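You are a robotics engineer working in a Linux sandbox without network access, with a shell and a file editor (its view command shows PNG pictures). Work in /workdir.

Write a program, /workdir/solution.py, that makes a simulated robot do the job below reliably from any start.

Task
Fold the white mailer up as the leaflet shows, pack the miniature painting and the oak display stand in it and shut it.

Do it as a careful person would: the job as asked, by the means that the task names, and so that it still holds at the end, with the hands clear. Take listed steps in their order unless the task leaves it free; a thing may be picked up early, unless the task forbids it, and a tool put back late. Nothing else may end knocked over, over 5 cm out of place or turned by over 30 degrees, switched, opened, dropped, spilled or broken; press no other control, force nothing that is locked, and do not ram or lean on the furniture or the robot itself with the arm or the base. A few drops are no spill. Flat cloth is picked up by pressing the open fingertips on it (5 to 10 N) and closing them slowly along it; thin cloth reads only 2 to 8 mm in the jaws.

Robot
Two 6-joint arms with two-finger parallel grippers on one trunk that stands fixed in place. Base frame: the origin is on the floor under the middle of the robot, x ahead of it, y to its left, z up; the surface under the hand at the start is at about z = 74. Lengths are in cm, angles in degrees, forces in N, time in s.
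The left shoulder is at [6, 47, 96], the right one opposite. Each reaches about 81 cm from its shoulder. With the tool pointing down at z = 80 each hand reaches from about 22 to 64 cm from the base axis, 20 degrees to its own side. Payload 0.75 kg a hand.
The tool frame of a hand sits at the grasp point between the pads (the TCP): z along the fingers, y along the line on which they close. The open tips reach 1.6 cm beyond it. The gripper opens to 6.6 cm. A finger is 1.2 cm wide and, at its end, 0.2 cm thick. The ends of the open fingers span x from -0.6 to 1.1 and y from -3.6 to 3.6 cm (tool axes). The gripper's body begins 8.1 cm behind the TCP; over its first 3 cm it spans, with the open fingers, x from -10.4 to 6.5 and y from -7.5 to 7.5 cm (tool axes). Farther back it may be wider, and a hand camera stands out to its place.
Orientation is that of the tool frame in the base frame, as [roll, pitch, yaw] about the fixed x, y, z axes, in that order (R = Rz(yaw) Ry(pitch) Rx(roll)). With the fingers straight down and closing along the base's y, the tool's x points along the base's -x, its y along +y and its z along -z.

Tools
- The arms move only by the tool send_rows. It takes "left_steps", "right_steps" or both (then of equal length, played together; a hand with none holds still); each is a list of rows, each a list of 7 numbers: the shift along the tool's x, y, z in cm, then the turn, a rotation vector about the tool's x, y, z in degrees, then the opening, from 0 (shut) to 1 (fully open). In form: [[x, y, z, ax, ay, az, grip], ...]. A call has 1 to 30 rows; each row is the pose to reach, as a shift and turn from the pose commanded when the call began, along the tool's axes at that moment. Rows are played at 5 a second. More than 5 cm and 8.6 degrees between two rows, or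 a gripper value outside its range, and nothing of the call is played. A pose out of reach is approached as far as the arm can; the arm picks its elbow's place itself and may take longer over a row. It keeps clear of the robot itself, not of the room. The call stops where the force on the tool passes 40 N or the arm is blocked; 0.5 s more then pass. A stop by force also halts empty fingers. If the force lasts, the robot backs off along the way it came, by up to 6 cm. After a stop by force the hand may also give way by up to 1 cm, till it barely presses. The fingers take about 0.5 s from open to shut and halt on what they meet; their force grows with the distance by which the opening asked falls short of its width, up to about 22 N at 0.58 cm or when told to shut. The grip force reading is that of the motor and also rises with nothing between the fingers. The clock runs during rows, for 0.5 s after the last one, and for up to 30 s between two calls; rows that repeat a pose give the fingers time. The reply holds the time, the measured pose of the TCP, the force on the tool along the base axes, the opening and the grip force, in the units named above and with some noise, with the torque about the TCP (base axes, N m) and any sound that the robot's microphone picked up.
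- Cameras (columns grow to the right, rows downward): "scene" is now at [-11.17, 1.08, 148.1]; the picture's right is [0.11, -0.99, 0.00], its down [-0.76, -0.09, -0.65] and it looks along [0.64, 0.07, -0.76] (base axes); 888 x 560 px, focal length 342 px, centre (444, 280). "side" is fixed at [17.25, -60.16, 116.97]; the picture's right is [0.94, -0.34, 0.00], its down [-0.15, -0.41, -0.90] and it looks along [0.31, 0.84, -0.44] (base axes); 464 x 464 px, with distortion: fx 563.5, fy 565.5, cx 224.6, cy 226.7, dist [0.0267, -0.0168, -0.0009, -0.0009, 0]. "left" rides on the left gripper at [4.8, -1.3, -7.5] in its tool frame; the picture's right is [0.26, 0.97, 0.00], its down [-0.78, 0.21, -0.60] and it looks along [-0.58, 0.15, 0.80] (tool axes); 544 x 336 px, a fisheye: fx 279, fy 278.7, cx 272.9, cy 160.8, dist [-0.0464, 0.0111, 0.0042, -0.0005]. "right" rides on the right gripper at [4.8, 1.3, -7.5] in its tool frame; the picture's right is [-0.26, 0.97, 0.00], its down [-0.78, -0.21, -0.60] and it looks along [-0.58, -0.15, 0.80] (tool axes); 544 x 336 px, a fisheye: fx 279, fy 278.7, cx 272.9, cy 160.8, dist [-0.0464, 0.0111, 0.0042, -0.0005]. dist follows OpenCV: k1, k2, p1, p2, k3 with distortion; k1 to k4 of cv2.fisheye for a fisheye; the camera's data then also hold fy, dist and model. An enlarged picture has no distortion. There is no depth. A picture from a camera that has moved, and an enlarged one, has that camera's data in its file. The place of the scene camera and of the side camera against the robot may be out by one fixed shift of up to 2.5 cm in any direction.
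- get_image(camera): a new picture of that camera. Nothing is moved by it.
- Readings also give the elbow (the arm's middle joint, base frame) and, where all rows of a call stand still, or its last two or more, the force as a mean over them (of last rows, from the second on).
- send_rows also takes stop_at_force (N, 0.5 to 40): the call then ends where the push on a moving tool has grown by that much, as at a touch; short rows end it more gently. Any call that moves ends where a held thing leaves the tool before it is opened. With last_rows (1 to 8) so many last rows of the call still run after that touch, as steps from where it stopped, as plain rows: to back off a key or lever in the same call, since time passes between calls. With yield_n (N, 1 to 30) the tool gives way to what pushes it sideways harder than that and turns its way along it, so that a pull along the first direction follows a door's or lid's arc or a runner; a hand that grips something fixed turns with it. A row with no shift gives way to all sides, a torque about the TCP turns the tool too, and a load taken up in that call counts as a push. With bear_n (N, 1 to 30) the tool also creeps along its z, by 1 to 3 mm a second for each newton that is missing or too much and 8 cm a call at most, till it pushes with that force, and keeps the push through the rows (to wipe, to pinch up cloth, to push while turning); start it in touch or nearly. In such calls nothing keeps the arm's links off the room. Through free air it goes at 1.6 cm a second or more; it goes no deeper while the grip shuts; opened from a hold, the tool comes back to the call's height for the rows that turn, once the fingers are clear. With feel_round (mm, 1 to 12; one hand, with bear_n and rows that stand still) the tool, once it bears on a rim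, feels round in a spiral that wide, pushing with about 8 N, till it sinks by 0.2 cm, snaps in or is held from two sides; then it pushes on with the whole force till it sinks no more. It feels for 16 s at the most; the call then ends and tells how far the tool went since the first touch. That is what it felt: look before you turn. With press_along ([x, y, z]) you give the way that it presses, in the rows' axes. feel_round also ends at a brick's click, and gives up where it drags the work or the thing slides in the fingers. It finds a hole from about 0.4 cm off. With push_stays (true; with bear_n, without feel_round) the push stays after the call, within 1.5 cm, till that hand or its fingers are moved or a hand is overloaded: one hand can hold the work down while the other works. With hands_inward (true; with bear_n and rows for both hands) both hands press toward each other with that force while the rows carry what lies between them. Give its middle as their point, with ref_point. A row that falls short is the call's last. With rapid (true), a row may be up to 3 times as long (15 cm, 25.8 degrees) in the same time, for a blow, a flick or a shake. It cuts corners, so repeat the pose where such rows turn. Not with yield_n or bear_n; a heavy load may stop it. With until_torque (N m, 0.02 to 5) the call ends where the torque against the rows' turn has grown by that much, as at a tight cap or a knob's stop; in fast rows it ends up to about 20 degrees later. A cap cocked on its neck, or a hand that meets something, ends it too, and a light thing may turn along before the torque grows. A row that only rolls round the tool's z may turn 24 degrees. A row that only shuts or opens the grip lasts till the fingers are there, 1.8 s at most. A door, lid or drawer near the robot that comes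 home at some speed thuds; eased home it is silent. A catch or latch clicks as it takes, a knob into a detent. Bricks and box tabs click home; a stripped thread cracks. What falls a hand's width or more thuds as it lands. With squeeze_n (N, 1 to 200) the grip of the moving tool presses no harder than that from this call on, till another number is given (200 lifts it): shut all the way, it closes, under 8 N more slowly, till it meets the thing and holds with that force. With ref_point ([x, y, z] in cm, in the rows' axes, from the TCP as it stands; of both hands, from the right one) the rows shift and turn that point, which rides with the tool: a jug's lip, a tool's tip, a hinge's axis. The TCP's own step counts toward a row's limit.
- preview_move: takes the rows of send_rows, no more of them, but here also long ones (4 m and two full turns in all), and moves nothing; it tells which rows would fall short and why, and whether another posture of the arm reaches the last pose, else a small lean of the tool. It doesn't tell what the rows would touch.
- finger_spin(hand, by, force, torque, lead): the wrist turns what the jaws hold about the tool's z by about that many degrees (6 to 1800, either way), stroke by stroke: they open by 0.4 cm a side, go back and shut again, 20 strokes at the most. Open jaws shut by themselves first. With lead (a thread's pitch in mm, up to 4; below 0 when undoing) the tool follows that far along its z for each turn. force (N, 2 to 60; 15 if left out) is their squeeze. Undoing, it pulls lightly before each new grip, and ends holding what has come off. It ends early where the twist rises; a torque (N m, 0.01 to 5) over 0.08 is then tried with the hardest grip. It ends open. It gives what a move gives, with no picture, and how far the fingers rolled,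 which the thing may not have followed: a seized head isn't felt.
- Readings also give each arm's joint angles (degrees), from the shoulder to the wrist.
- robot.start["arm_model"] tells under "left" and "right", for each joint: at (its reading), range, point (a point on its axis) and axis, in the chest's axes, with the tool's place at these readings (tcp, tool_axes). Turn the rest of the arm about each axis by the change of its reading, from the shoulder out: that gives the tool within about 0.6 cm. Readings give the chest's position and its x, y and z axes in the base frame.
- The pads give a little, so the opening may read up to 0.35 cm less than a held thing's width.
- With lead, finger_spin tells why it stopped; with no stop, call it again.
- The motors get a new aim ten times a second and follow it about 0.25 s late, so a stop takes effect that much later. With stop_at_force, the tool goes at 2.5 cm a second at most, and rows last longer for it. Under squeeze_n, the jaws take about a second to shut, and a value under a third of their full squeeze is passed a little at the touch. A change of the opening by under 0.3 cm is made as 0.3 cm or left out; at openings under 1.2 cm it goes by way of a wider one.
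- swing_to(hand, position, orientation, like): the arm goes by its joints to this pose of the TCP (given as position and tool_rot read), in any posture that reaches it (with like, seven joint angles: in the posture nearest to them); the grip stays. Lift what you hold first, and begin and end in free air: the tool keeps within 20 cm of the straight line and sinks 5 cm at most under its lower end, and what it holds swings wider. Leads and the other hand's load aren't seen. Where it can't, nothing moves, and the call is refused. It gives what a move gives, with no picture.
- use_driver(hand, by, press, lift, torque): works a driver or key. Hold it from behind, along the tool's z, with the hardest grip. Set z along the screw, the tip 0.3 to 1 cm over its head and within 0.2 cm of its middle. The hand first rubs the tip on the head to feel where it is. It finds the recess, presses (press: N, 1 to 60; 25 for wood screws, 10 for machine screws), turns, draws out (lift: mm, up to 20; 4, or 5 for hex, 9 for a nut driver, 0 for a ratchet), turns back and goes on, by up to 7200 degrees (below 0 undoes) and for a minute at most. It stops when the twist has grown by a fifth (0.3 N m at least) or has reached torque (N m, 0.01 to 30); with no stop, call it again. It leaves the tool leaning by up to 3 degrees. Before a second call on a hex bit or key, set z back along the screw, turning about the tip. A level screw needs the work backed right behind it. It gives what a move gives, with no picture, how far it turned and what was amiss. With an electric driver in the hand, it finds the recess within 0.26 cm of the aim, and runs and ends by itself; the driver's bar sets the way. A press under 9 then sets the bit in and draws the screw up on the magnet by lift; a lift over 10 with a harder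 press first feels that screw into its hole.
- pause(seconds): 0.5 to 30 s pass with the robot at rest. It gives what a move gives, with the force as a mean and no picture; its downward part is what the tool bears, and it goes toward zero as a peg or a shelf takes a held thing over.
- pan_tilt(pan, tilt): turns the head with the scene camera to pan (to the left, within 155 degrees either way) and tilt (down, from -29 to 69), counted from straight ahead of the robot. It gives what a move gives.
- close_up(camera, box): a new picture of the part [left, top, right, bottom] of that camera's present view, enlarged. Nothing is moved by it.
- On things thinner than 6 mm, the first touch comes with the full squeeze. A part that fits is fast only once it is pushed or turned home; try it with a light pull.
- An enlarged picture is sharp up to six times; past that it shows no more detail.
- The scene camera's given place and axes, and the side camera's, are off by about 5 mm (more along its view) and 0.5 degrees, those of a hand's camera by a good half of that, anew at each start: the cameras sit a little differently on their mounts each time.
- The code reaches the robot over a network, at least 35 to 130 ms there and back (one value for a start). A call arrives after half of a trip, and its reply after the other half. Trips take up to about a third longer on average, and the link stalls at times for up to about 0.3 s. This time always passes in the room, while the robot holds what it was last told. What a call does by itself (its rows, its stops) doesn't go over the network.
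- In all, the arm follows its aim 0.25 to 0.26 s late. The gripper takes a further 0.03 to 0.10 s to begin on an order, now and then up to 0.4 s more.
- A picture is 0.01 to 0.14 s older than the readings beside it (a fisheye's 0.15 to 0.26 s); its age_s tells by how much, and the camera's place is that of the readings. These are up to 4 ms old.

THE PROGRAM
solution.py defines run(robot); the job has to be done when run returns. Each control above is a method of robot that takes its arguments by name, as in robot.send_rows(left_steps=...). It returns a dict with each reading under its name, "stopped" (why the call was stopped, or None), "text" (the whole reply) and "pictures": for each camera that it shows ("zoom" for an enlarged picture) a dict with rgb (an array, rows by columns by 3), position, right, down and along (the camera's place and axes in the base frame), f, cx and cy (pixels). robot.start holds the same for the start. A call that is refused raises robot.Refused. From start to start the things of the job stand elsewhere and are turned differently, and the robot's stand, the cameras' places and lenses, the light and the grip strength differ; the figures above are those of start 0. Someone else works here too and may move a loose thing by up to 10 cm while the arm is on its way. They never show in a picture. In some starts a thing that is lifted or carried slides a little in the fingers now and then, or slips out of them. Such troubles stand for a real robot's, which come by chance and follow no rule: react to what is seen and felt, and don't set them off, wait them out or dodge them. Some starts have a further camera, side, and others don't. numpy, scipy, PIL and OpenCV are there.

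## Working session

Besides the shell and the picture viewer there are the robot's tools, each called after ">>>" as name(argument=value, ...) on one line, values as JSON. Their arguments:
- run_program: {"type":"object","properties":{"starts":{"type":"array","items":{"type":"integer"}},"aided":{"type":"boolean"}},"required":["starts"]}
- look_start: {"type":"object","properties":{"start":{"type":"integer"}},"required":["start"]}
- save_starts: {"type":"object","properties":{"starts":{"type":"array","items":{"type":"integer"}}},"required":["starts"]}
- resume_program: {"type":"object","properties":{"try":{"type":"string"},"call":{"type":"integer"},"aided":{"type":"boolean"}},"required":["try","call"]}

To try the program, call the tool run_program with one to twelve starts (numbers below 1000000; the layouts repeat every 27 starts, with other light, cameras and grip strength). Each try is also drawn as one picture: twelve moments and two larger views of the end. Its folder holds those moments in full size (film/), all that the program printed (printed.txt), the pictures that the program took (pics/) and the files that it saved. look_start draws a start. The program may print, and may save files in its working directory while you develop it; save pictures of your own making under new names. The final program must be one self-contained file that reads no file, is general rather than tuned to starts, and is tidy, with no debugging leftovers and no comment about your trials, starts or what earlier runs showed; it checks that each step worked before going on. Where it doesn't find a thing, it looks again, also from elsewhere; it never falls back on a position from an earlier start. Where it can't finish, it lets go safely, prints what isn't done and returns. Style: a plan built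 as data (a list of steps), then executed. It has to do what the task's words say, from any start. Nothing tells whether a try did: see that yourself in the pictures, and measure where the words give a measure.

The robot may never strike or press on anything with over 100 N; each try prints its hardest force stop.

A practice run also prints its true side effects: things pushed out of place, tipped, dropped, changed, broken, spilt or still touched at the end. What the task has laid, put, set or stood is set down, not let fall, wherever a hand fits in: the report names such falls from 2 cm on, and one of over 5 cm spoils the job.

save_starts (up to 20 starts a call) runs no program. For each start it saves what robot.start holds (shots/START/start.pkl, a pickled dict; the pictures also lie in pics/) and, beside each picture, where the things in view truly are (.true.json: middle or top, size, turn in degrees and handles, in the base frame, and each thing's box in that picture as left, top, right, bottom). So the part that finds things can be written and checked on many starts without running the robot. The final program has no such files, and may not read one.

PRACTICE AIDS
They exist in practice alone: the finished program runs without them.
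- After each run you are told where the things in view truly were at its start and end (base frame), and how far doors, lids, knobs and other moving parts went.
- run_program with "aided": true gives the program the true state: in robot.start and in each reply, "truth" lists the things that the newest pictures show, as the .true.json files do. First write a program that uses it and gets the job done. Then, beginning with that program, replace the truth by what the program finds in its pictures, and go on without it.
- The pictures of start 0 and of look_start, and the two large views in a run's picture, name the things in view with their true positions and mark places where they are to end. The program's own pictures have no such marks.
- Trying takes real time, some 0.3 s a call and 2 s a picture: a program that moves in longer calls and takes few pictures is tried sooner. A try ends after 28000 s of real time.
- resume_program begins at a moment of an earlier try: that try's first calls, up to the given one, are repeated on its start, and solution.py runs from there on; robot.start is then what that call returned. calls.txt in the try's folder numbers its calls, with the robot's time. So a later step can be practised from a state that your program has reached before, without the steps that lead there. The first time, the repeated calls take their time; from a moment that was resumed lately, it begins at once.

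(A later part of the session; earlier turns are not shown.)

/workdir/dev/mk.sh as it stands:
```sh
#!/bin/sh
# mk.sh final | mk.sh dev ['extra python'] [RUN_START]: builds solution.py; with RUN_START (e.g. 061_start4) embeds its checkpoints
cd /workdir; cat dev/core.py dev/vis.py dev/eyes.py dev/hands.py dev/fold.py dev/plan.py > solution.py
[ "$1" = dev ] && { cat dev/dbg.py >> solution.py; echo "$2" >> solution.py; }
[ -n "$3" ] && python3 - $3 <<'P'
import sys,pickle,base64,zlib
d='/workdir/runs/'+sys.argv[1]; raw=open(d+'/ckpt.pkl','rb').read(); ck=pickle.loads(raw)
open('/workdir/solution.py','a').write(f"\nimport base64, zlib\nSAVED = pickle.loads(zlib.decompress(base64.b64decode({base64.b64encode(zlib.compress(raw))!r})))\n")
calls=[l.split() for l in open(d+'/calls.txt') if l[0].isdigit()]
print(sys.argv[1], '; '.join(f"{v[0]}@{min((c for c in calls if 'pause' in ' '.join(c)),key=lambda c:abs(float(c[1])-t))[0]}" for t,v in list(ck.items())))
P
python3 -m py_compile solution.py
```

```bash
cd /workdir && cat runs/066_start8/log.txt | grep -v -E 'land:|aside|raise_side|brace:1[01]|hold' | cut -c1-190
```

```text
resumed 739.8 739.8
== 14 fold and lock the left side t=741
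  look#1 left ok 52 0.85 err -0.02,0.27,-0.01,-0.03,-0.10,0.41 at 37.81,3.78,-89.44 off 0.3,-0.8,-1.4
  touched left 0.43 -> 0.44
759 grip:2 r 8.89,4.34,3.65 m0.1,-0.1,-0.0 gap1.83 g0 F13,-7,5 f=92
762 brace:13 r 8.60,3.56,2.45 m0.4,0.3,-0.0 gap0.27 g10 F12,-10,13 b=83 f=88 RbE=91
764 grip:2 r 8.69,3.44,2.19 m0.3,0.5,0.2 gap0.21 g18 F1,-6,15 b=87
767 rise:2 l -3.59,-2.13,13.64 m-0.0,-0.1,0.4 gap0.0 g26 F1,-1,-9 
  look#2 scene ok 237 0.77 err -0.07,0.02,-0.01,-0.00,-0.00,-0.07 at 37.91,3.95,-89.26 off 0.4,-0.6,-1.3 f=87/87 b=88/87 lid=-1/0
  look#3 scene ok 230 0.75 err 0.05,-0.01,-0.00,-0.00,0.00,-0.19 at 37.90,3.95,-89.13 off 0.4,-0.6,-1.1 f=87/87 b=87/87 lid=-0/0 Lout=-1/0 Ltop=2/0 Lin=22/23
  wait Lin=32 Lout=86
  look#4 scene ok 240 0.78 err -0.02,-0.02,-0.00,0.01,0.00,0.08 at 38.20,3.92,-90.15 off 0.4,-0.7,-1.1 f=87/88 b=88/87 lid=-1/0 Lout=45/86 Ltop=1/1 Lin=24/25
796 roll_side:9 l -17.05,-1.22,6.28 o3.92 m-0.0,0.0,0.0 gap3.0 g0 F-4,-9,8 LfE=85 Lout=45
801 roll_side:11 l -6.38,-1.36,6.47 o5.06 m-0.5,0.2,-0.0 gap4.17 g0 F-9,-7,6 LbE=90 LfE=90 Lin=49 Lout=90 Ltop=48
802 roll_side:11 l -6.26,-1.59,4.76 o3.93 m-0.3,0.4,0.1 gap3.54 g1 F-9,-7,6 Lin=53 Lout=85 Ltop=76
803 roll_side:11 l -6.42,-1.51,3.02 o2.62 m-0.0,0.3,0.3 gap3.27 g0 F-10,-6,6 Lin=56 Lout=89 Ltop=94
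804 roll_side:11 l -6.15,-1.40,1.64 o1.53 m-0.1,0.2,-0.0 gap3.27 g1 F-10,-5,6 Ltop=98
806 grip:2 l -8.94,-1.11,1.70 m-0.0,-0.1,-0.2 gap0.84 g20 F9,5,-6 box 38.0,4.7,-90 Lin=109 Ltop=71 RbE=87 RfE=82
808 unbrace:2 r 9.14,3.62,2.10 m-0.1,-0.0,0.3 gap3.0 g0 F-10,4,-3 RbE=81 RfE=79
810 unbrace:3 r 9.00,1.15,10.44 m0.1,-0.1,-0.0 gap3.0 g0 F3,0,-8 
811 press_home:8 l -8.89,-0.95,1.61 m-0.1,-0.3,-0.5 gap0.84 g20 F-10,-7,26 box 38.2,4.7,-90 Lin=102 Lout=90 Ltop=78
  ! pause ['heard: click, click']
  wait 
816 press_home:10 l -9.01,-1.22,1.48 m0.0,0.0,0.0 gap2.55 g0 F-3,-2,-3 Lin=100
818 lock_side:17 l -11.05,-5.30,10.80 m0.1,0.1,0.1 gap6.6 g0 F12,8,-5 box 38.2,4.7,-89
  look#5 scene ok 260 0.82 err 0.01,0.03,-0.00,0.01,-0.00,-0.06 at 38.55,3.94,-90.44 off 0.3,-0.8,-1.4 f=88/88 b=89/87 lid=-1/0 Lout=90/90 RfE=80/79 RbE=80/81
== 15 push the right ears back in t=824
== 16 fold and lock the right side t=825
  look#6 left ok 61 0.58 err 0.01,0.33,-0.12,0.35,0.04,-0.10 at 38.54,3.74,-90.33 off 0.3,-1.0,-1.3
835 grip:2 l -8.90,-2.48,3.49 m-0.1,0.1,0.1 gap0.87 g22 F-6,-6,3 box 38.2,4.5,-89
838 shove:3 l -8.95,-2.39,3.46 m-0.0,-0.0,0.1 gap0.87 g22 F12,9,-3 box 37.2,4.7,-89
839 free_box:1 l -8.99,-2.47,3.42 m0.0,0.1,0.2 gap3.45 g0 F7,4,-1 
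841 free_box:2 l -9.06,-2.48,9.79 m0.1,0.1,0.2 gap3.45 g0 F-2,0,-9 
  look#7 scene ok 265 0.83 err 0.02,0.00,-0.00,0.01,-0.01,-0.06 at 37.51,4.05,-90.08 off 0.4,-0.7,-1.1 f=88/88 b=89/88 lid=-1/0
  look#8 left ok 59 0.56 err 0.02,0.19,-0.09,0.11,-0.16,-0.16 at 37.50,3.93,-89.94 off 0.4,-0.8,-0.9
855 grip:2 l -9.16,-2.31,3.53 m0.2,-0.1,0.1 gap0.87 g22 F-8,-6,6 
  look#9 scene ok 226 0.74 err -0.02,0.01,-0.00,0.01,0.00,-0.00 at 37.45,3.97,-90.07 off 0.3,-0.7,-1.1 f=88/88 b=89/88 lid=-1/0 Rout=-1/0 Rtop=0/0 Rin=23/24
  wait Rin=34 Rout=86
  look#10 scene ok 227 0.73 err 0.00,0.03,-0.00,0.00,-0.00,-0.00 at 37.46,4.07,-89.62 off 0.4,-0.6,-0.6 f=87/88 b=89/88 lid=-1/0 Rout=45/45 Rtop=3/1 Rin=23/25
880 roll_side:9 r 17.03,-1.25,6.18 o3.83 m0.1,0.1,0.1 gap3.0 g0 F8,-9,6 
885 roll_side:11 r 6.45,-1.52,6.33 o4.92 m0.4,0.3,0.1 gap4.2 g1 F14,-8,6 RbE=90 RfE=90 Rin=51 Rout=90 Rtop=47
886 roll_side:11 r 6.24,-1.63,4.57 o3.73 m0.3,0.4,0.3 gap3.63 g1 F12,-7,6 Rout=85 Rtop=77
887 roll_side:11 r 6.43,-1.38,3.04 o2.65 m0.0,0.2,0.3 gap3.12 g1 F14,-7,5 Rin=57 Rout=88 Rtop=91
888 roll_side:11 r 5.99,-1.31,1.71 o1.59 m0.2,0.1,-0.1 gap3.42 g1 F15,-7,5 Rin=54 Rtop=98
890 grip:2 r 8.66,-1.48,1.76 m0.3,0.3,-0.3 gap1.8 g13 F-16,6,-4 box 36.8,4.5,-89 Rin=90 Rtop=79
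893 free_box:1 l -8.90,-2.41,3.55 m-0.1,0.0,0.1 gap3.45 g0 F4,4,-1 box 36.9,4.5,-88 Rin=109 Rout=90 Rtop=71
894 free_box:2 l -9.02,-2.52,9.83 m0.0,0.1,0.2 gap3.45 g0 F-1,0,-8 
895 press_home:8 r 8.71,-1.08,1.69 m0.3,-0.1,-0.6 gap0.84 g24 F16,-12,22 box 37.2,4.8,-89
  wait Rin=106 Rtop=74
  ! send_rows ['heard: click, click']
900 press_home:8 r 8.60,-1.01,1.54 m0.4,-0.2,-0.4 gap0.84 g24 F-8,2,26 Rin=100 Rtop=81
  wait 
905 press_home:10 r 8.91,-1.20,1.43 m0.1,-0.0,0.1 gap2.55 g0 F-6,2,-2 
907 lock_side:17 r 11.19,-5.23,10.58 m-0.2,-0.0,0.4 gap6.57 g0 F-16,7,-5 box 37.3,5.0,-89
  look#11 scene ok 205 0.81 err 0.12,0.02,-0.00,0.01,0.00,-0.54 at 37.70,4.28,-89.94 off 0.4,-0.7,-0.9 f=89/89 b=90/88 lid=-2/0 Rout=90/90
# All done.
end x=37 y=5 yaw=-89 tilt=0 Lin=100 LW=-2 Rin=98 Ltop=79 LfE=90 LbE=90 Lout=90 Rtop=81 RW=0 RfE=90 Rout=90 RbE=90 f=89 b=88 lid=0 tuck=0
```

```bash
cd /workdir && sh dev/mk.sh dev
```

```text
(no output)
```

>>> run_program(starts=[27,30,58,59,87,88,119,120,152,153,181,182], aided=true)

```text
start 27: the program ran to its end; ended at 1450 s after 852 calls; force stops 0; side effects: none; picture: runs/067_start27/film.png
truly, at the start (base frame, cm): white mailer middle [28.0, 10.6, 74.1], turned -113.0 degrees; miniature painting middle [29.4, 47.2, 74.9], turned 117.0 degrees; white mailer inside top [28.4, 10.4, 74.3], turned -113.0 degrees; oak display stand middle [42.0, -13.7, 74.8], turned 179.0 degrees; white mailer right back ear middle [31.4, -3.3, 74.1], turned to 0.0 degrees (shut 90.0, open 0.0); white mailer right outer wall middle [23.3, -0.7, 74.1], turned to -0.0 degrees (shut 90.0, open 0.0); white mailer right wall top middle [22.0, -3.8, 74.1], turned to 0.0 degrees (shut 90.0, open 0.0); white mailer right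 inner wall middle [20.7, -6.7, 74.1], turned to 0.0 degrees (shut 90.0, open 0.0); white mailer back wall middle [36.0, 7.3, 74.1], turned to -0.0 degrees (shut 90.0, open 0.0); white mailer right lid wing middle [39.8, -5.6, 74.1], turned to 0.0 degrees (shut 90.0, open 0.0); white mailer right front ear middle [15.8, 3.3, 74.1], turned to -0.0 degrees (shut 90.0, open 0.0); white mailer lid middle [43.8, 4.0, 74.1], turned to -0.0 degrees (shut 90.0, open 0.0); white mailer front wall middle [20.1, 13.9, 74.1], turned to 0.0 degrees (shut 90.0, open 0.0); white mailer left inner wall middle [35.3, 27.9, 74.1], turned to 0.0 degrees (shut 90.0, open 0.0); white mailer left wall top middle [34.1, 25.0, 74.1], turned to 0.0 degrees (shut 90.0, open 0.0); white mailer left back ear middle [40.3, 17.9, 74.1], turned to 0.0 degrees (shut 90.0, open 0.0)
truly, at the end (base frame, cm): white mailer middle [38.8, 3.9, 74.1], turned -86.0 degrees; miniature painting middle [41.8, 49.5, 74.9], turned 179.0 degrees; white mailer inside top [39.2, 3.9, 74.3], turned -86.0 degrees; oak display stand middle [48.6, -25.0, 74.8], turned -180.0 degrees; white mailer left lid wing middle [45.8, 14.7, 85.4], turned to -1.9 degrees (shut 90.0, open 0.0); white mailer left inner wall middle [37.6, 22.4, 75.3], turned to 23.9 degrees (shut 90.0, open 0.0); white mailer right inner wall middle [40.0, -14.7, 75.3], turned to 23.1 degrees (shut 90.0, open 0.0); white mailer left wall top middle [37.8, 19.4, 74.2], turned to 0.2 degrees (shut 90.0, open 0.0); white mailer right lid wing middle [47.1, -6.0, 85.5], turned to 0.3 degrees (shut 90.0, open 0.0); white mailer right wall top middle [39.8, -11.7, 74.2], turned to 0.3 degrees (shut 90.0, open 0.0); white mailer left front ear middle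 [34.7, 13.0, 77.2], turned to 81.7 degrees (shut 90.0, open 0.0); white mailer left back ear middle [41.9, 13.3, 77.3], turned to 84.8 degrees (shut 90.0, open 0.0); white mailer left outer wall middle [38.0, 16.1, 74.2], turned to 0.0 degrees (shut 90.0, open 0.0); white mailer right outer wall middle [39.6, -8.4, 74.2], turned to 0.3 degrees (shut 90.0, open 0.0); white mailer right front ear middle [35.9, -5.2, 77.2], turned to 92.2 degrees (shut 90.0, open 0.0); white mailer right back ear middle [43.1, -5.2, 77.3], turned to 83.1 degrees (shut 90.0, open 0.0)
truly, parts that move: white mailer right back ear turns from 90 (shut) to 0 (open) degrees: 0 at the start, -1.2 to 139.5 on the way, 83.1 at the end; white mailer right outer wall turns from 90 (shut) to 0 (open) degrees: -0 at the start, -0.1 to 1.1 on the way, 0.3 at the end; white mailer right wall top turns from 90 (shut) to 0 (open) degrees: 0 at the start, -0.2 to 0.4 on the way, 0.3 at the end; white mailer right inner wall turns from 90 (shut) to 0 (open) degrees: 0 at the start, 0 to 51.9 on the way, 23.1 at the end; white mailer back wall turns from 90 (shut) to 0 (open) degrees: -0 at the start, -0 to 138.7 on the way, 80.6 at the end; white mailer right lid wing turns from 90 (shut) to 0 (open) degrees: 0 at the start, 0 to 0.4 on the way, 0.3 at the end; white mailer right front ear turns from 90 (shut) to 0 (open) degrees: -0 at the start, -6.7 to 154.4 on the way, 92.2 at the end; white mailer lid turns from 90 (shut) to 0 (open) degrees: -0 at the start, -2.9 to 4.4 on the way, -1 at the end
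Try 1 to lift the front wall off the table: the front is at 3 degrees
Try 1 to raise the front wall: the front is at 52 degrees
Try 1 to fold and lock the left side: the front and back walls do not stand upright
Try 2 to fold and lock the left side: the front and back walls do not stand upright
Try 3 to fold and lock the left side: the front and back walls do not stand upright
Try 4 to fold and lock the left side: the front and back walls do not stand upright
Try 5 to fold and lock the left side: the front and back walls do not stand upright
Not done: 14 fold and lock the left side

start 30: the program ran to its end; ended at 1367 s after 711 calls; force stops 0; side effects: none; picture: runs/067_start30/film.png
truly, at the start (base frame, cm): white mailer middle [38.6, 10.6, 74.1], turned -77.0 degrees; miniature painting middle [37.7, 41.0, 74.9], turned -121.0 degrees; white mailer inside top [38.9, 10.7, 74.3], turned -77.0 degrees; oak display stand middle [60.1, -10.6, 74.8], turned 86.0 degrees; white mailer left inner wall middle [34.4, 28.9, 74.1], turned to 0.0 degrees (shut 90.0, open 0.0); white mailer left wall top middle [35.1, 25.8, 74.1], turned to 0.0 degrees (shut 90.0, open 0.0); white mailer left outer wall middle [35.8, 22.6, 74.1], turned to -0.0 degrees (shut 90.0, open 0.0); white mailer left back ear middle [44.2, 23.7, 74.1], turned to 0.0 degrees (shut 90.0, open 0.0); white mailer left front ear middle [27.7, 19.9, 74.1], turned to -0.0 degrees (shut 90.0, open 0.0); white mailer right front ear middle [32.9, -2.5, 74.1], turned to -0.0 degrees (shut 90.0, open 0.0); white mailer right wall top middle [42.0, -4.6, 74.1], turned to 0.0 degrees (shut 90.0, open 0.0); white mailer right outer wall middle [41.3, -1.4, 74.1], turned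 to -0.0 degrees (shut 90.0, open 0.0); white mailer right inner wall middle [42.8, -7.7, 74.1], turned to 0.0 degrees (shut 90.0, open 0.0); white mailer left lid wing middle [52.9, 24.5, 74.1], turned to 0.0 degrees (shut 90.0, open 0.0); white mailer back wall middle [47.0, 12.5, 74.1], turned to -0.0 degrees (shut 90.0, open 0.0); white mailer front wall middle [30.2, 8.7, 74.1], turned to 0.0 degrees (shut 90.0, open 0.0)
truly, at the end (base frame, cm): white mailer middle [37.1, 3.8, 74.1], turned -91.0 degrees; miniature painting middle [37.6, 6.6, 75.2], turned -1.0 degrees; white mailer inside top [37.5, 3.8, 74.3], turned -91.0 degrees; oak display stand middle [38.1, 0.7, 75.1], turned -1.0 degrees; white mailer left wall top middle [37.2, 12.9, 80.1], turned to 80.0 degrees (shut 90.0, open 0.0); white mailer left outer wall middle [37.2, 13.2, 77.1], turned to 89.6 degrees (shut 90.0, open 0.0); white mailer left front ear middle [34.0, 12.9, 77.0], turned to 89.5 degrees (shut 90.0, open 0.0); white mailer left inner wall middle [37.2, 12.5, 77.3], turned to 99.2 degrees (shut 90.0, open 0.0); white mailer left lid wing middle [37.3, 11.9, 77.7], turned to 93.7 degrees (shut 90.0, open 0.0); white mailer left back ear middle [40.3, 12.8, 76.9], turned to 89.5 degrees (shut 90.0, open 0.0); white mailer right wall top middle [37.0, -5.2, 80.1], turned to 79.7 degrees (shut 90.0, open 0.0); white mailer right outer wall middle [37.0, -5.5, 77.1], turned to 89.6 degrees (shut 90.0, open 0.0); white mailer right front ear middle [33.8, -5.1, 77.0], turned to 89.5 degrees (shut 90.0, open 0.0); white mailer right inner wall middle [37.0, -4.8, 77.3], turned to 99.5 degrees (shut 90.0, open 0.0); white mailer right back ear middle [40.1, -5.2, 76.9], turned to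 89.5 degrees (shut 90.0, open 0.0); white mailer right lid wing middle [37.1, -4.2, 77.7], turned to 95.3 degrees (shut 90.0, open 0.0)
truly, parts that move: white mailer left inner wall turns from 90 (shut) to 0 (open) degrees: 0 at the start, 0 to 110 on the way, 99.2 at the end; white mailer left wall top turns from 90 (shut) to 0 (open) degrees: 0 at the start, -0.3 to 98 on the way, 80 at the end; white mailer left outer wall turns from 90 (shut) to 0 (open) degrees: -0 at the start, -0 to 90.4 on the way, 89.6 at the end; white mailer left back ear turns from 90 (shut) to 0 (open) degrees: 0 at the start, -6.2 to 139.2 on the way, 89.5 at the end; white mailer left front ear turns from 90 (shut) to 0 (open) degrees: -0 at the start, -6.6 to 143.4 on the way, 89.5 at the end; white mailer right front ear turns from 90 (shut) to 0 (open) degrees: -0 at the start, -6.6 to 143.1 on the way, 89.5 at the end; white mailer right wall top turns from 90 (shut) to 0 (open) degrees: 0 at the start, -0.2 to 98.1 on the way, 79.7 at the end; white mailer right outer wall turns from 90 (shut) to 0 (open) degrees: -0 at the start, -0.1 to 90.4 on the way, 89.6 at the end
All done.

start 58: the program ran to its end; ended at 1483 s after 802 calls; force stops 0; side effects: none; picture: runs/067_start58/film.png
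truly, at the start (base frame, cm): white mailer middle [36.2, 12.9, 74.1], turned -126.0 degrees; miniature painting middle [35.5, 42.6, 74.9], turned -35.0 degrees; white mailer inside top [36.5, 12.7, 74.3], turned -126.0 degrees; oak display stand middle [43.8, -13.6, 74.8], turned -30.0 degrees; white mailer left front ear middle [36.0, 27.2, 74.1], turned to -0.0 degrees (shut 90.0, open 0.0); white mailer left outer wall middle [43.4, 22.9, 74.1], turned to -0.0 degrees (shut 90.0, open 0.0); white mailer left wall top middle [45.3, 25.6, 74.1], turned to 0.0 degrees (shut 90.0, open 0.0); white mailer front wall middle [29.2, 17.9, 74.1], turned to 0.0 degrees (shut 90.0, open 0.0); white mailer left inner wall middle [47.2, 28.2, 74.1], turned to 0.0 degrees (shut 90.0, open 0.0); white mailer left back ear middle [49.8, 17.3, 74.1], turned to 0.0 degrees (shut 90.0, open 0.0); white mailer right wall top middle [27.1, 0.2, 74.1], turned to 0.0 degrees (shut 90.0, open 0.0); white mailer right inner wall middle [25.2, -2.4, 74.1], turned to 0.0 degrees (shut 90.0, open 0.0); white mailer right outer wall middle [29.0, 2.9, 74.1], turned to -0.0 degrees (shut 90.0, open 0.0); white mailer right back ear middle [36.4, -1.4, 74.1], turned to 0.0 degrees (shut 90.0, open 0.0); white mailer back wall middle [43.2, 7.9, 74.1], turned to -0.0 degrees (shut 90.0, open 0.0); white mailer right front ear middle [22.6, 8.5, 74.1], turned to -0.0 degrees (shut 90.0, open 0.0)
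truly, at the end (base frame, cm): white mailer middle [37.8, 4.5, 74.1], turned -89.0 degrees; miniature painting middle [38.0, 7.4, 75.2], turned -178.0 degrees; white mailer inside top [38.2, 4.5, 74.3], turned -89.0 degrees; oak display stand middle [39.0, 1.4, 75.1], turned -179.0 degrees; white mailer left wall top middle [37.6, 13.5, 80.1], turned to 79.7 degrees (shut 90.0, open 0.0); white mailer left outer wall middle [37.6, 13.9, 77.1], turned to 89.6 degrees (shut 90.0, open 0.0); white mailer left inner wall middle [37.6, 13.2, 77.3], turned to 99.5 degrees (shut 90.0, open 0.0); white mailer left front ear middle [34.4, 13.5, 77.0], turned to 89.5 degrees (shut 90.0, open 0.0); white mailer left lid wing middle [37.7, 12.5, 77.7], turned to 96.7 degrees (shut 90.0, open 0.0); white mailer left back ear middle [40.7, 13.6, 76.9], turned to 89.5 degrees (shut 90.0, open 0.0); white mailer right wall top middle [38.0, -4.5, 80.1], turned to 80.5 degrees (shut 90.0, open 0.0); white mailer right outer wall middle [38.0, -4.8, 77.1], turned to 89.6 degrees (shut 90.0, open 0.0); white mailer right front ear middle [34.8, -4.6, 77.0], turned to 89.5 degrees (shut 90.0, open 0.0); paint rag middle [53.6, -49.8, 92.3], its own corners [[53.4, -51.4, 91.4], [46.9, -59.9, 91.1], [40.6, -43.9, 91.6], [64.3, -41.1, 91.3]], 49% lying open; white mailer right inner wall middle [38.0, -4.1, 77.3], turned to 98.7 degrees (shut 90.0, open 0.0); white mailer right lid wing middle [38.1, -3.4, 77.7], turned to 97.4 degrees (shut 90.0, open 0.0)
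truly, parts that move: white mailer left front ear turns from 90 (shut) to 0 (open) degrees: -0 at the start, -6.7 to 143.6 on the way, 89.5 at the end; white mailer left outer wall turns from 90 (shut) to 0 (open) degrees: -0 at the start, -0 to 90.4 on the way, 89.6 at the end; white mailer left wall top turns from 90 (shut) to 0 (open) degrees: 0 at the start, -0.1 to 97.8 on the way, 79.7 at the end; white mailer front wall turns from 90 (shut) to 0 (open) degrees: 0 at the start, 0 to 139.6 on the way, 89.3 at the end; white mailer left inner wall turns from 90 (shut) to 0 (open) degrees: 0 at the start, 0 to 109.6 on the way, 99.5 at the end; white mailer left back ear turns from 90 (shut) to 0 (open) degrees: 0 at the start, -4.2 to 138.6 on the way, 89.5 at the end; white mailer right wall top turns from 90 (shut) to 0 (open) degrees: 0 at the start, 0 to 98 on the way, 80.5 at the end; white mailer right inner wall turns from 90 (shut) to 0 (open) degrees: 0 at the start, 0 to 109.2 on the way, 98.7 at the end
Try 1 to fold and lock the left side: the front and back walls do not stand upright
All done.

start 59: the program ran to its end; ended at 1474 s after 754 calls; force stops 0; side effects: none; picture: runs/067_start59/film.png
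truly, at the start (base frame, cm): white mailer middle [32.6, 15.1, 74.1], turned -57.0 degrees; miniature painting middle [25.9, 46.8, 74.9], turned 76.0 degrees; white mailer inside top [32.9, 15.3, 74.3], turned -57.0 degrees; oak display stand middle [40.2, -23.5, 74.8], turned 154.0 degrees; white mailer right front ear middle [31.6, 0.8, 74.1], turned to -0.0 degrees (shut 90.0, open 0.0); white mailer left lid wing middle [41.4, 33.0, 74.1], turned to 0.0 degrees (shut 90.0, open 0.0); white mailer right outer wall middle [39.2, 4.7, 74.1], turned to -0.0 degrees (shut 90.0, open 0.0); white mailer right wall top middle [41.0, 2.0, 74.1], turned to 0.0 degrees (shut 90.0, open 0.0); white mailer front wall middle [25.4, 10.5, 74.1], turned to 0.0 degrees (shut 90.0, open 0.0); white mailer right inner wall middle [42.7, -0.8, 74.1], turned to 0.0 degrees (shut 90.0, open 0.0); white mailer left back ear middle [33.5, 29.3, 74.1], turned to 0.0 degrees (shut 90.0, open 0.0); white mailer tuck flap middle [53.8, 28.6, 74.1], turned to -0.0 degrees (shut 90.0, open 0.0); white mailer lid middle [47.0, 24.3, 74.1], turned to -0.0 degrees (shut 90.0, open 0.0); white mailer right back ear middle [45.9, 10.0, 74.1], turned to 0.0 degrees (shut 90.0, open 0.0); white mailer left inner wall middle [22.5, 30.9, 74.1], turned to 0.0 degrees (shut 90.0, open 0.0); white mailer left wall top middle [24.2, 28.2, 74.1], turned to 0.0 degrees (shut 90.0, open 0.0)
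truly, at the end (base frame, cm): white mailer middle [38.1, 4.8, 74.1], turned -92.0 degrees; miniature painting middle [38.5, 7.9, 75.2], turned 0.0 degrees; white mailer inside top [38.5, 4.8, 74.3], turned -92.0 degrees; oak display stand middle [38.8, 1.8, 75.1], turned -2.0 degrees; white mailer left wall top middle [38.3, 13.8, 80.1], turned to 79.7 degrees (shut 90.0, open 0.0); white mailer left outer wall middle [38.3, 14.1, 77.1], turned to 89.6 degrees (shut 90.0, open 0.0); white mailer left front ear middle [35.1, 13.9, 77.0], turned to 89.5 degrees (shut 90.0, open 0.0); white mailer left inner wall middle [38.3, 13.4, 77.3], turned to 99.5 degrees (shut 90.0, open 0.0); white mailer left lid wing middle [38.3, 12.8, 77.7], turned to 95.7 degrees (shut 90.0, open 0.0); white mailer left back ear middle [41.4, 13.7, 76.9], turned to 89.5 degrees (shut 90.0, open 0.0); white mailer right wall top middle [37.8, -4.2, 80.1], turned to 80.4 degrees (shut 90.0, open 0.0); white mailer right outer wall middle [37.8, -4.6, 77.1], turned to 89.6 degrees (shut 90.0, open 0.0); white mailer right front ear middle [34.7, -4.1, 77.0], turned to 89.5 degrees (shut 90.0, open 0.0); white mailer right inner wall middle [37.9, -3.9, 77.3], turned to 98.8 degrees (shut 90.0, open 0.0); white mailer right back ear middle [40.9, -4.3, 76.9], turned to 89.5 degrees (shut 90.0, open 0.0); white mailer right lid wing middle [37.9, -3.2, 77.7], turned to 96.7 degrees (shut 90.0, open 0.0)
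truly, parts that move: white mailer right front ear turns from 90 (shut) to 0 (open) degrees: -0 at the start, -6.7 to 150 on the way, 89.5 at the end; white mailer left lid wing turns from 90 (shut) to 0 (open) degrees: 0 at the start, -22.8 to 162.4 on the way, 95.7 at the end; white mailer right outer wall turns from 90 (shut) to 0 (open) degrees: -0 at the start, -0 to 90.4 on the way, 89.6 at the end; white mailer right wall top turns from 90 (shut) to 0 (open) degrees: 0 at the start, -0.1 to 98.1 on the way, 80.4 at the end; white mailer front wall turns from 90 (shut) to 0 (open) degrees: 0 at the start, 0 to 139.6 on the way, 89.3 at the end; white mailer right inner wall turns from 90 (shut) to 0 (open) degrees: 0 at the start, 0 to 107.5 on the way, 98.8 at the end; white mailer left back ear turns from 90 (shut) to 0 (open) degrees: 0 at the start, -6 to 140 on the way, 89.5 at the end; white mailer tuck flap turns from 90 (shut) to 0 (open) degrees: -0 at the start, -1.2 to 113.5 on the way, 88.3 at the end
Try 1 to lift the front wall off the table: the front is at 1 degrees
All done.

start 87: the program ran to its end; ended at 1341 s after 680 calls; force stops 0; side effects: none; picture: runs/067_start87/film.png
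truly, at the start (base frame, cm): white mailer middle [36.6, 13.0, 74.1], turned -93.0 degrees; miniature painting middle [33.2, 50.5, 74.9], turned 147.0 degrees; white mailer inside top [37.0, 13.0, 74.3], turned -93.0 degrees; oak display stand middle [32.6, -23.0, 74.8], turned -67.0 degrees; white mailer left wall top middle [37.5, 28.6, 74.1], turned to 0.0 degrees (shut 90.0, open 0.0); white mailer left inner wall middle [37.6, 31.8, 74.1], turned to 0.0 degrees (shut 90.0, open 0.0); white mailer left outer wall middle [37.3, 25.3, 74.1], turned to -0.0 degrees (shut 90.0, open 0.0); white mailer left front ear middle [28.8, 24.9, 74.1], turned to -0.0 degrees (shut 90.0, open 0.0); white mailer left back ear middle [45.7, 24.0, 74.1], turned to 0.0 degrees (shut 90.0, open 0.0); white mailer right front ear middle [27.5, 2.0, 74.1], turned to -0.0 degrees (shut 90.0, open 0.0); white mailer right wall top middle [35.8, -2.6, 74.1], turned to 0.0 degrees (shut 90.0, open 0.0); white mailer right outer wall middle [35.9, 0.7, 74.1], turned to -0.0 degrees (shut 90.0, open 0.0); white mailer right inner wall middle [35.6, -5.8, 74.1], turned to 0.0 degrees (shut 90.0, open 0.0); white mailer front wall middle [28.1, 13.5, 74.1], turned to 0.0 degrees (shut 90.0, open 0.0); white mailer back wall middle [45.2, 12.5, 74.1], turned to -0.0 degrees (shut 90.0, open 0.0); white mailer left lid wing middle [54.3, 22.4, 74.1], turned to 0.0 degrees (shut 90.0, open 0.0)
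truly, at the end (base frame, cm): white mailer middle [38.4, 3.3, 74.1], turned -91.0 degrees; miniature painting middle [38.8, 6.1, 75.2], turned -1.0 degrees; white mailer inside top [38.8, 3.3, 74.3], turned -91.0 degrees; oak display stand middle [39.4, 0.0, 75.1], turned -1.0 degrees; white mailer left wall top middle [38.5, 12.4, 80.1], turned to 80.0 degrees (shut 90.0, open 0.0); white mailer left outer wall middle [38.5, 12.7, 77.1], turned to 89.6 degrees (shut 90.0, open 0.0); white mailer left front ear middle [35.3, 12.4, 77.0], turned to 89.5 degrees (shut 90.0, open 0.0); white mailer left inner wall middle [38.5, 12.0, 77.3], turned to 99.2 degrees (shut 90.0, open 0.0); white mailer left lid wing middle [38.5, 11.4, 77.7], turned to 94.4 degrees (shut 90.0, open 0.0); white mailer right wall top middle [38.2, -5.7, 80.1], turned to 81.2 degrees (shut 90.0, open 0.0); white mailer left back ear middle [41.6, 12.3, 76.9], turned to 89.5 degrees (shut 90.0, open 0.0); white mailer right outer wall middle [38.2, -6.0, 77.1], turned to 89.6 degrees (shut 90.0, open 0.0); white mailer right front ear middle [35.0, -5.6, 77.0], turned to 89.5 degrees (shut 90.0, open 0.0); white mailer right inner wall middle [38.2, -5.3, 77.3], turned to 98.0 degrees (shut 90.0, open 0.0); white mailer right lid wing middle [38.3, -4.7, 77.7], turned to 94.0 degrees (shut 90.0, open 0.0); white mailer right back ear middle [41.3, -5.7, 76.9], turned to 89.5 degrees (shut 90.0, open 0.0)
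truly, parts that move: white mailer left wall top turns from 90 (shut) to 0 (open) degrees: 0 at the start, -0.1 to 97.9 on the way, 80 at the end; white mailer left inner wall turns from 90 (shut) to 0 (open) degrees: 0 at the start, 0 to 110 on the way, 99.2 at the end; white mailer left outer wall turns from 90 (shut) to 0 (open) degrees: -0 at the start, -0.1 to 90.4 on the way, 89.6 at the end; white mailer left front ear turns from 90 (shut) to 0 (open) degrees: -0 at the start, -6.6 to 143.1 on the way, 89.5 at the end; white mailer left back ear turns from 90 (shut) to 0 (open) degrees: 0 at the start, -6.7 to 137.4 on the way, 89.5 at the end; white mailer right front ear turns from 90 (shut) to 0 (open) degrees: -0 at the start, -6.6 to 146.3 on the way, 89.5 at the end; white mailer right wall top turns from 90 (shut) to 0 (open) degrees: 0 at the start, -0.1 to 98.1 on the way, 81.2 at the end; white mailer right outer wall turns from 90 (shut) to 0 (open) degrees: -0 at the start, -0 to 90.4 on the way, 89.6 at the end
All done.

start 88: the program ran to its end; ended at 1375 s after 719 calls; force stops 0; side effects: none; picture: runs/067_start88/film.png
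truly, at the start (base frame, cm): white mailer middle [30.6, 14.0, 74.1], turned -124.0 degrees; miniature painting middle [28.4, 43.5, 74.9], turned 88.0 degrees; white mailer inside top [30.9, 13.8, 74.3], turned -124.0 degrees; oak display stand middle [35.8, -17.9, 74.8], turned 41.0 degrees; white mailer right back ear middle [31.2, -0.2, 74.1], turned to 0.0 degrees (shut 90.0, open 0.0); white mailer right outer wall middle [23.7, 3.8, 74.1], turned to -0.0 degrees (shut 90.0, open 0.0); white mailer right wall top middle [21.9, 1.1, 74.1], turned to 0.0 degrees (shut 90.0, open 0.0); white mailer right inner wall middle [20.1, -1.6, 74.1], turned to 0.0 degrees (shut 90.0, open 0.0); white mailer right lid wing middle [39.0, -4.2, 74.1], turned to 0.0 degrees (shut 90.0, open 0.0); white mailer back wall middle [37.7, 9.2, 74.1], turned to -0.0 degrees (shut 90.0, open 0.0); white mailer right front ear middle [17.1, 9.2, 74.1], turned to -0.0 degrees (shut 90.0, open 0.0); white mailer lid middle [44.7, 4.5, 74.1], turned to -0.0 degrees (shut 90.0, open 0.0); white mailer left front ear middle [30.0, 28.3, 74.1], turned to -0.0 degrees (shut 90.0, open 0.0); white mailer left inner wall middle [41.1, 29.6, 74.1], turned to 0.0 degrees (shut 90.0, open 0.0); white mailer left wall top middle [39.3, 26.9, 74.1], turned to 0.0 degrees (shut 90.0, open 0.0); white mailer front wall middle [23.5, 18.8, 74.1], turned to 0.0 degrees (shut 90.0, open 0.0)
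truly, at the end (base frame, cm): white mailer middle [38.6, 4.9, 74.1], turned -90.0 degrees; miniature painting middle [39.0, 7.7, 75.2], turned 180.0 degrees; white mailer inside top [39.0, 4.9, 74.3], turned -90.0 degrees; oak display stand middle [39.7, 1.6, 75.1], turned 178.0 degrees; white mailer left wall top middle [38.7, 14.0, 80.1], turned to 80.4 degrees (shut 90.0, open 0.0); white mailer left outer wall middle [38.7, 14.3, 77.1], turned to 89.6 degrees (shut 90.0, open 0.0); white mailer left front ear middle [35.5, 14.0, 77.0], turned to 89.5 degrees (shut 90.0, open 0.0); white mailer left inner wall middle [38.7, 13.6, 77.3], turned to 98.8 degrees (shut 90.0, open 0.0); white mailer left lid wing middle [38.7, 13.0, 77.7], turned to 93.9 degrees (shut 90.0, open 0.0); white mailer left back ear middle [41.8, 13.9, 76.9], turned to 89.5 degrees (shut 90.0, open 0.0); white mailer right wall top middle [38.6, -4.1, 80.1], turned to 82.0 degrees (shut 90.0, open 0.0); white mailer right outer wall middle [38.6, -4.4, 77.1], turned to 89.6 degrees (shut 90.0, open 0.0); white mailer right front ear middle [35.4, -4.1, 77.0], turned to 89.5 degrees (shut 90.0, open 0.0); white mailer right inner wall middle [38.6, -3.7, 77.2], turned to 97.2 degrees (shut 90.0, open 0.0); white mailer right back ear middle [41.7, -4.1, 76.9], turned to 89.5 degrees (shut 90.0, open 0.0); white mailer right lid wing middle [38.6, -3.1, 77.7], turned to 95.1 degrees (shut 90.0, open 0.0)
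truly, parts that move: white mailer right back ear turns from 90 (shut) to 0 (open) degrees: 0 at the start, -1.2 to 134.5 on the way, 89.5 at the end; white mailer right outer wall turns from 90 (shut) to 0 (open) degrees: -0 at the start, -0.1 to 90.4 on the way, 89.6 at the end; white mailer right wall top turns from 90 (shut) to 0 (open) degrees: 0 at the start, -0.3 to 98.1 on the way, 82 at the end; white mailer right inner wall turns from 90 (shut) to 0 (open) degrees: 0 at the start, 0 to 107 on the way, 97.2 at the end; white mailer right lid wing turns from 90 (shut) to 0 (open) degrees: 0 at the start, 0 to 159.1 on the way, 95.1 at the end; white mailer back wall turns from 90 (shut) to 0 (open) degrees: -0 at the start, -0 to 138.5 on the way, 91.2 at the end; white mailer right front ear turns from 90 (shut) to 0 (open) degrees: -0 at the start, -6.4 to 144.9 on the way, 89.5 at the end; white mailer lid turns from 90 (shut) to 0 (open) degrees: -0 at the start, -2.4 to 91.2 on the way, 91.2 at the end
Try 1 to lift the front wall off the table: the front is at 6 degrees
All done.

start 119: the program ran to its end; ended at 1329 s after 676 calls; force stops 0; side effects: none; picture: runs/067_start119/film.png
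truly, at the start (base frame, cm): white mailer middle [34.4, 13.0, 74.1], turned -123.0 degrees; miniature painting middle [30.2, 41.9, 74.9], turned -149.0 degrees; white mailer inside top [34.8, 12.7, 74.3], turned -123.0 degrees; oak display stand middle [39.5, -19.4, 74.8], turned -147.0 degrees; white mailer right back ear middle [35.3, -1.3, 74.1], turned to 0.0 degrees (shut 90.0, open 0.0); white mailer right outer wall middle [27.7, 2.6, 74.1], turned to -0.0 degrees (shut 90.0, open 0.0); white mailer right lid wing middle [43.2, -5.1, 74.1], turned to 0.0 degrees (shut 90.0, open 0.0); white mailer right wall top middle [26.0, -0.1, 74.1], turned to 0.0 degrees (shut 90.0, open 0.0); white mailer back wall middle [41.7, 8.3, 74.1], turned to -0.0 degrees (shut 90.0, open 0.0); white mailer right inner wall middle [24.2, -2.8, 74.1], turned to 0.0 degrees (shut 90.0, open 0.0); white mailer lid middle [48.7, 3.7, 74.1], turned to -0.0 degrees (shut 90.0, open 0.0); white mailer right front ear middle [21.1, 7.9, 74.1], turned to -0.0 degrees (shut 90.0, open 0.0); white mailer front wall middle [27.2, 17.6, 74.1], turned to 0.0 degrees (shut 90.0, open 0.0); white mailer tuck flap middle [55.5, -0.7, 74.1], turned to -0.0 degrees (shut 90.0, open 0.0); white mailer left front ear middle [33.6, 27.2, 74.1], turned to -0.0 degrees (shut 90.0, open 0.0); white mailer left back ear middle [47.8, 18.0, 74.1], turned to 0.0 degrees (shut 90.0, open 0.0)
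truly, at the end (base frame, cm): white mailer middle [37.7, 3.7, 74.1], turned -90.0 degrees; miniature painting middle [38.2, 6.6, 75.2], turned 0.0 degrees; white mailer inside top [38.1, 3.7, 74.3], turned -90.0 degrees; oak display stand middle [38.8, 0.3, 75.1], turned 180.0 degrees; white mailer left wall top middle [37.7, 12.7, 80.1], turned to 79.8 degrees (shut 90.0, open 0.0); white mailer left outer wall middle [37.7, 13.0, 77.1], turned to 89.6 degrees (shut 90.0, open 0.0); white mailer left front ear middle [34.5, 12.7, 77.0], turned to 89.5 degrees (shut 90.0, open 0.0); white mailer left inner wall middle [37.7, 12.3, 77.3], turned to 99.4 degrees (shut 90.0, open 0.0); white mailer left lid wing middle [37.8, 11.7, 77.7], turned to 96.1 degrees (shut 90.0, open 0.0); white mailer left back ear middle [40.8, 12.7, 76.9], turned to 89.5 degrees (shut 90.0, open 0.0); white mailer right wall top middle [37.8, -5.3, 80.1], turned to 79.8 degrees (shut 90.0, open 0.0); white mailer right outer wall middle [37.8, -5.7, 77.1], turned to 89.6 degrees (shut 90.0, open 0.0); white mailer right front ear middle [34.6, -5.3, 77.0], turned to 89.5 degrees (shut 90.0, open 0.0); white mailer right inner wall middle [37.8, -5.0, 77.3], turned to 99.4 degrees (shut 90.0, open 0.0); white mailer right lid wing middle [37.8, -4.3, 77.7], turned to 96.6 degrees (shut 90.0, open 0.0); white mailer right back ear middle [40.9, -5.3, 76.9], turned to 89.5 degrees (shut 90.0, open 0.0)
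truly, parts that move: white mailer right back ear turns from 90 (shut) to 0 (open) degrees: 0 at the start, -1.2 to 137.8 on the way, 89.5 at the end; white mailer right outer wall turns from 90 (shut) to 0 (open) degrees: -0 at the start, -0.1 to 90.4 on the way, 89.6 at the end; white mailer right lid wing turns from 90 (shut) to 0 (open) degrees: 0 at the start, 0 to 161.3 on the way, 96.6 at the end; white mailer right wall top turns from 90 (shut) to 0 (open) degrees: 0 at the start, -0.2 to 98.1 on the way, 79.8 at the end; white mailer back wall turns from 90 (shut) to 0 (open) degrees: -0 at the start, -0.1 to 139.3 on the way, 91.1 at the end; white mailer right inner wall turns from 90 (shut) to 0 (open) degrees: 0 at the start, 0 to 108.2 on the way, 99.4 at the end; white mailer lid turns from 90 (shut) to 0 (open) degrees: -0 at the start, -2.8 to 91.3 on the way, 91.3 at the end; white mailer right front ear turns from 90 (shut) to 0 (open) degrees: -0 at the start, -6.7 to 138.4 on the way, 89.5 at the end
All done.

start 120: the program ran to its end; ended at 1361 s after 685 calls; force stops 0; side effects: none; picture: runs/067_start120/film.png
truly, at the start (base frame, cm): white mailer middle [30.0, 8.8, 74.1], turned -118.0 degrees; miniature painting middle [54.8, 36.6, 74.9], turned -46.0 degrees; white mailer inside top [30.4, 8.6, 74.3], turned -118.0 degrees; oak display stand middle [26.8, -19.8, 74.8], turned -9.0 degrees; white mailer right back ear middle [32.1, -5.3, 74.1], turned to 0.0 degrees (shut 90.0, open 0.0); white mailer left inner wall middle [38.8, 25.4, 74.1], turned to 0.0 degrees (shut 90.0, open 0.0); white mailer right lid wing middle [40.3, -8.4, 74.1], turned to 0.0 degrees (shut 90.0, open 0.0); white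 mailer back wall middle [37.6, 4.7, 74.1], turned to -0.0 degrees (shut 90.0, open 0.0); white mailer left wall top middle [37.3, 22.6, 74.1], turned to 0.0 degrees (shut 90.0, open 0.0); white mailer right outer wall middle [24.3, -2.1, 74.1], turned to -0.0 degrees (shut 90.0, open 0.0); white mailer lid middle [45.1, 0.8, 74.1], turned to -0.0 degrees (shut 90.0, open 0.0); white mailer right wall top middle [22.7, -5.0, 74.1], turned to 0.0 degrees (shut 90.0, open 0.0); white mailer right inner wall middle [21.2, -7.8, 74.1], turned to 0.0 degrees (shut 90.0, open 0.0); white mailer left outer wall middle [35.8, 19.7, 74.1], turned to -0.0 degrees (shut 90.0, open 0.0); white mailer tuck flap middle [52.2, -3.0, 74.1], turned to -0.0 degrees (shut 90.0, open 0.0); white mailer left back ear middle [42.9, 15.0, 74.1], turned to 0.0 degrees (shut 90.0, open 0.0)
truly, at the end (base frame, cm): white mailer middle [37.8, 4.2, 74.1], turned -92.0 degrees; miniature painting middle [38.3, 7.0, 75.2], turned -2.0 degrees; white mailer inside top [38.2, 4.2, 74.3], turned -92.0 degrees; oak display stand middle [39.1, 1.2, 75.1], turned 178.0 degrees; white mailer left wall top middle [38.2, 13.2, 80.1], turned to 80.5 degrees (shut 90.0, open 0.0); white mailer left outer wall middle [38.2, 13.6, 77.1], turned to 89.6 degrees (shut 90.0, open 0.0); white mailer left front ear middle [35.0, 13.3, 77.0], turned to 89.5 degrees (shut 90.0, open 0.0); white mailer left inner wall middle [38.1, 12.9, 77.3], turned to 98.7 degrees (shut 90.0, open 0.0); white mailer left lid wing middle [38.2, 12.1, 77.7], turned to 96.9 degrees (shut 90.0, open 0.0); white mailer left back ear middle [41.3, 13.1, 76.9], turned to 89.5 degrees (shut 90.0, open 0.0); white mailer right wall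 top middle [37.5, -4.8, 80.1], turned to 81.7 degrees (shut 90.0, open 0.0); white mailer right outer wall middle [37.5, -5.1, 77.1], turned to 89.6 degrees (shut 90.0, open 0.0); white mailer right front ear middle [34.3, -4.7, 77.0], turned to 89.5 degrees (shut 90.0, open 0.0); white mailer right inner wall middle [37.5, -4.4, 77.2], turned to 97.5 degrees (shut 90.0, open 0.0); white mailer right back ear middle [40.6, -4.9, 76.9], turned to 89.5 degrees (shut 90.0, open 0.0); white mailer right lid wing middle [37.6, -3.7, 77.7], turned to 96.7 degrees (shut 90.0, open 0.0)
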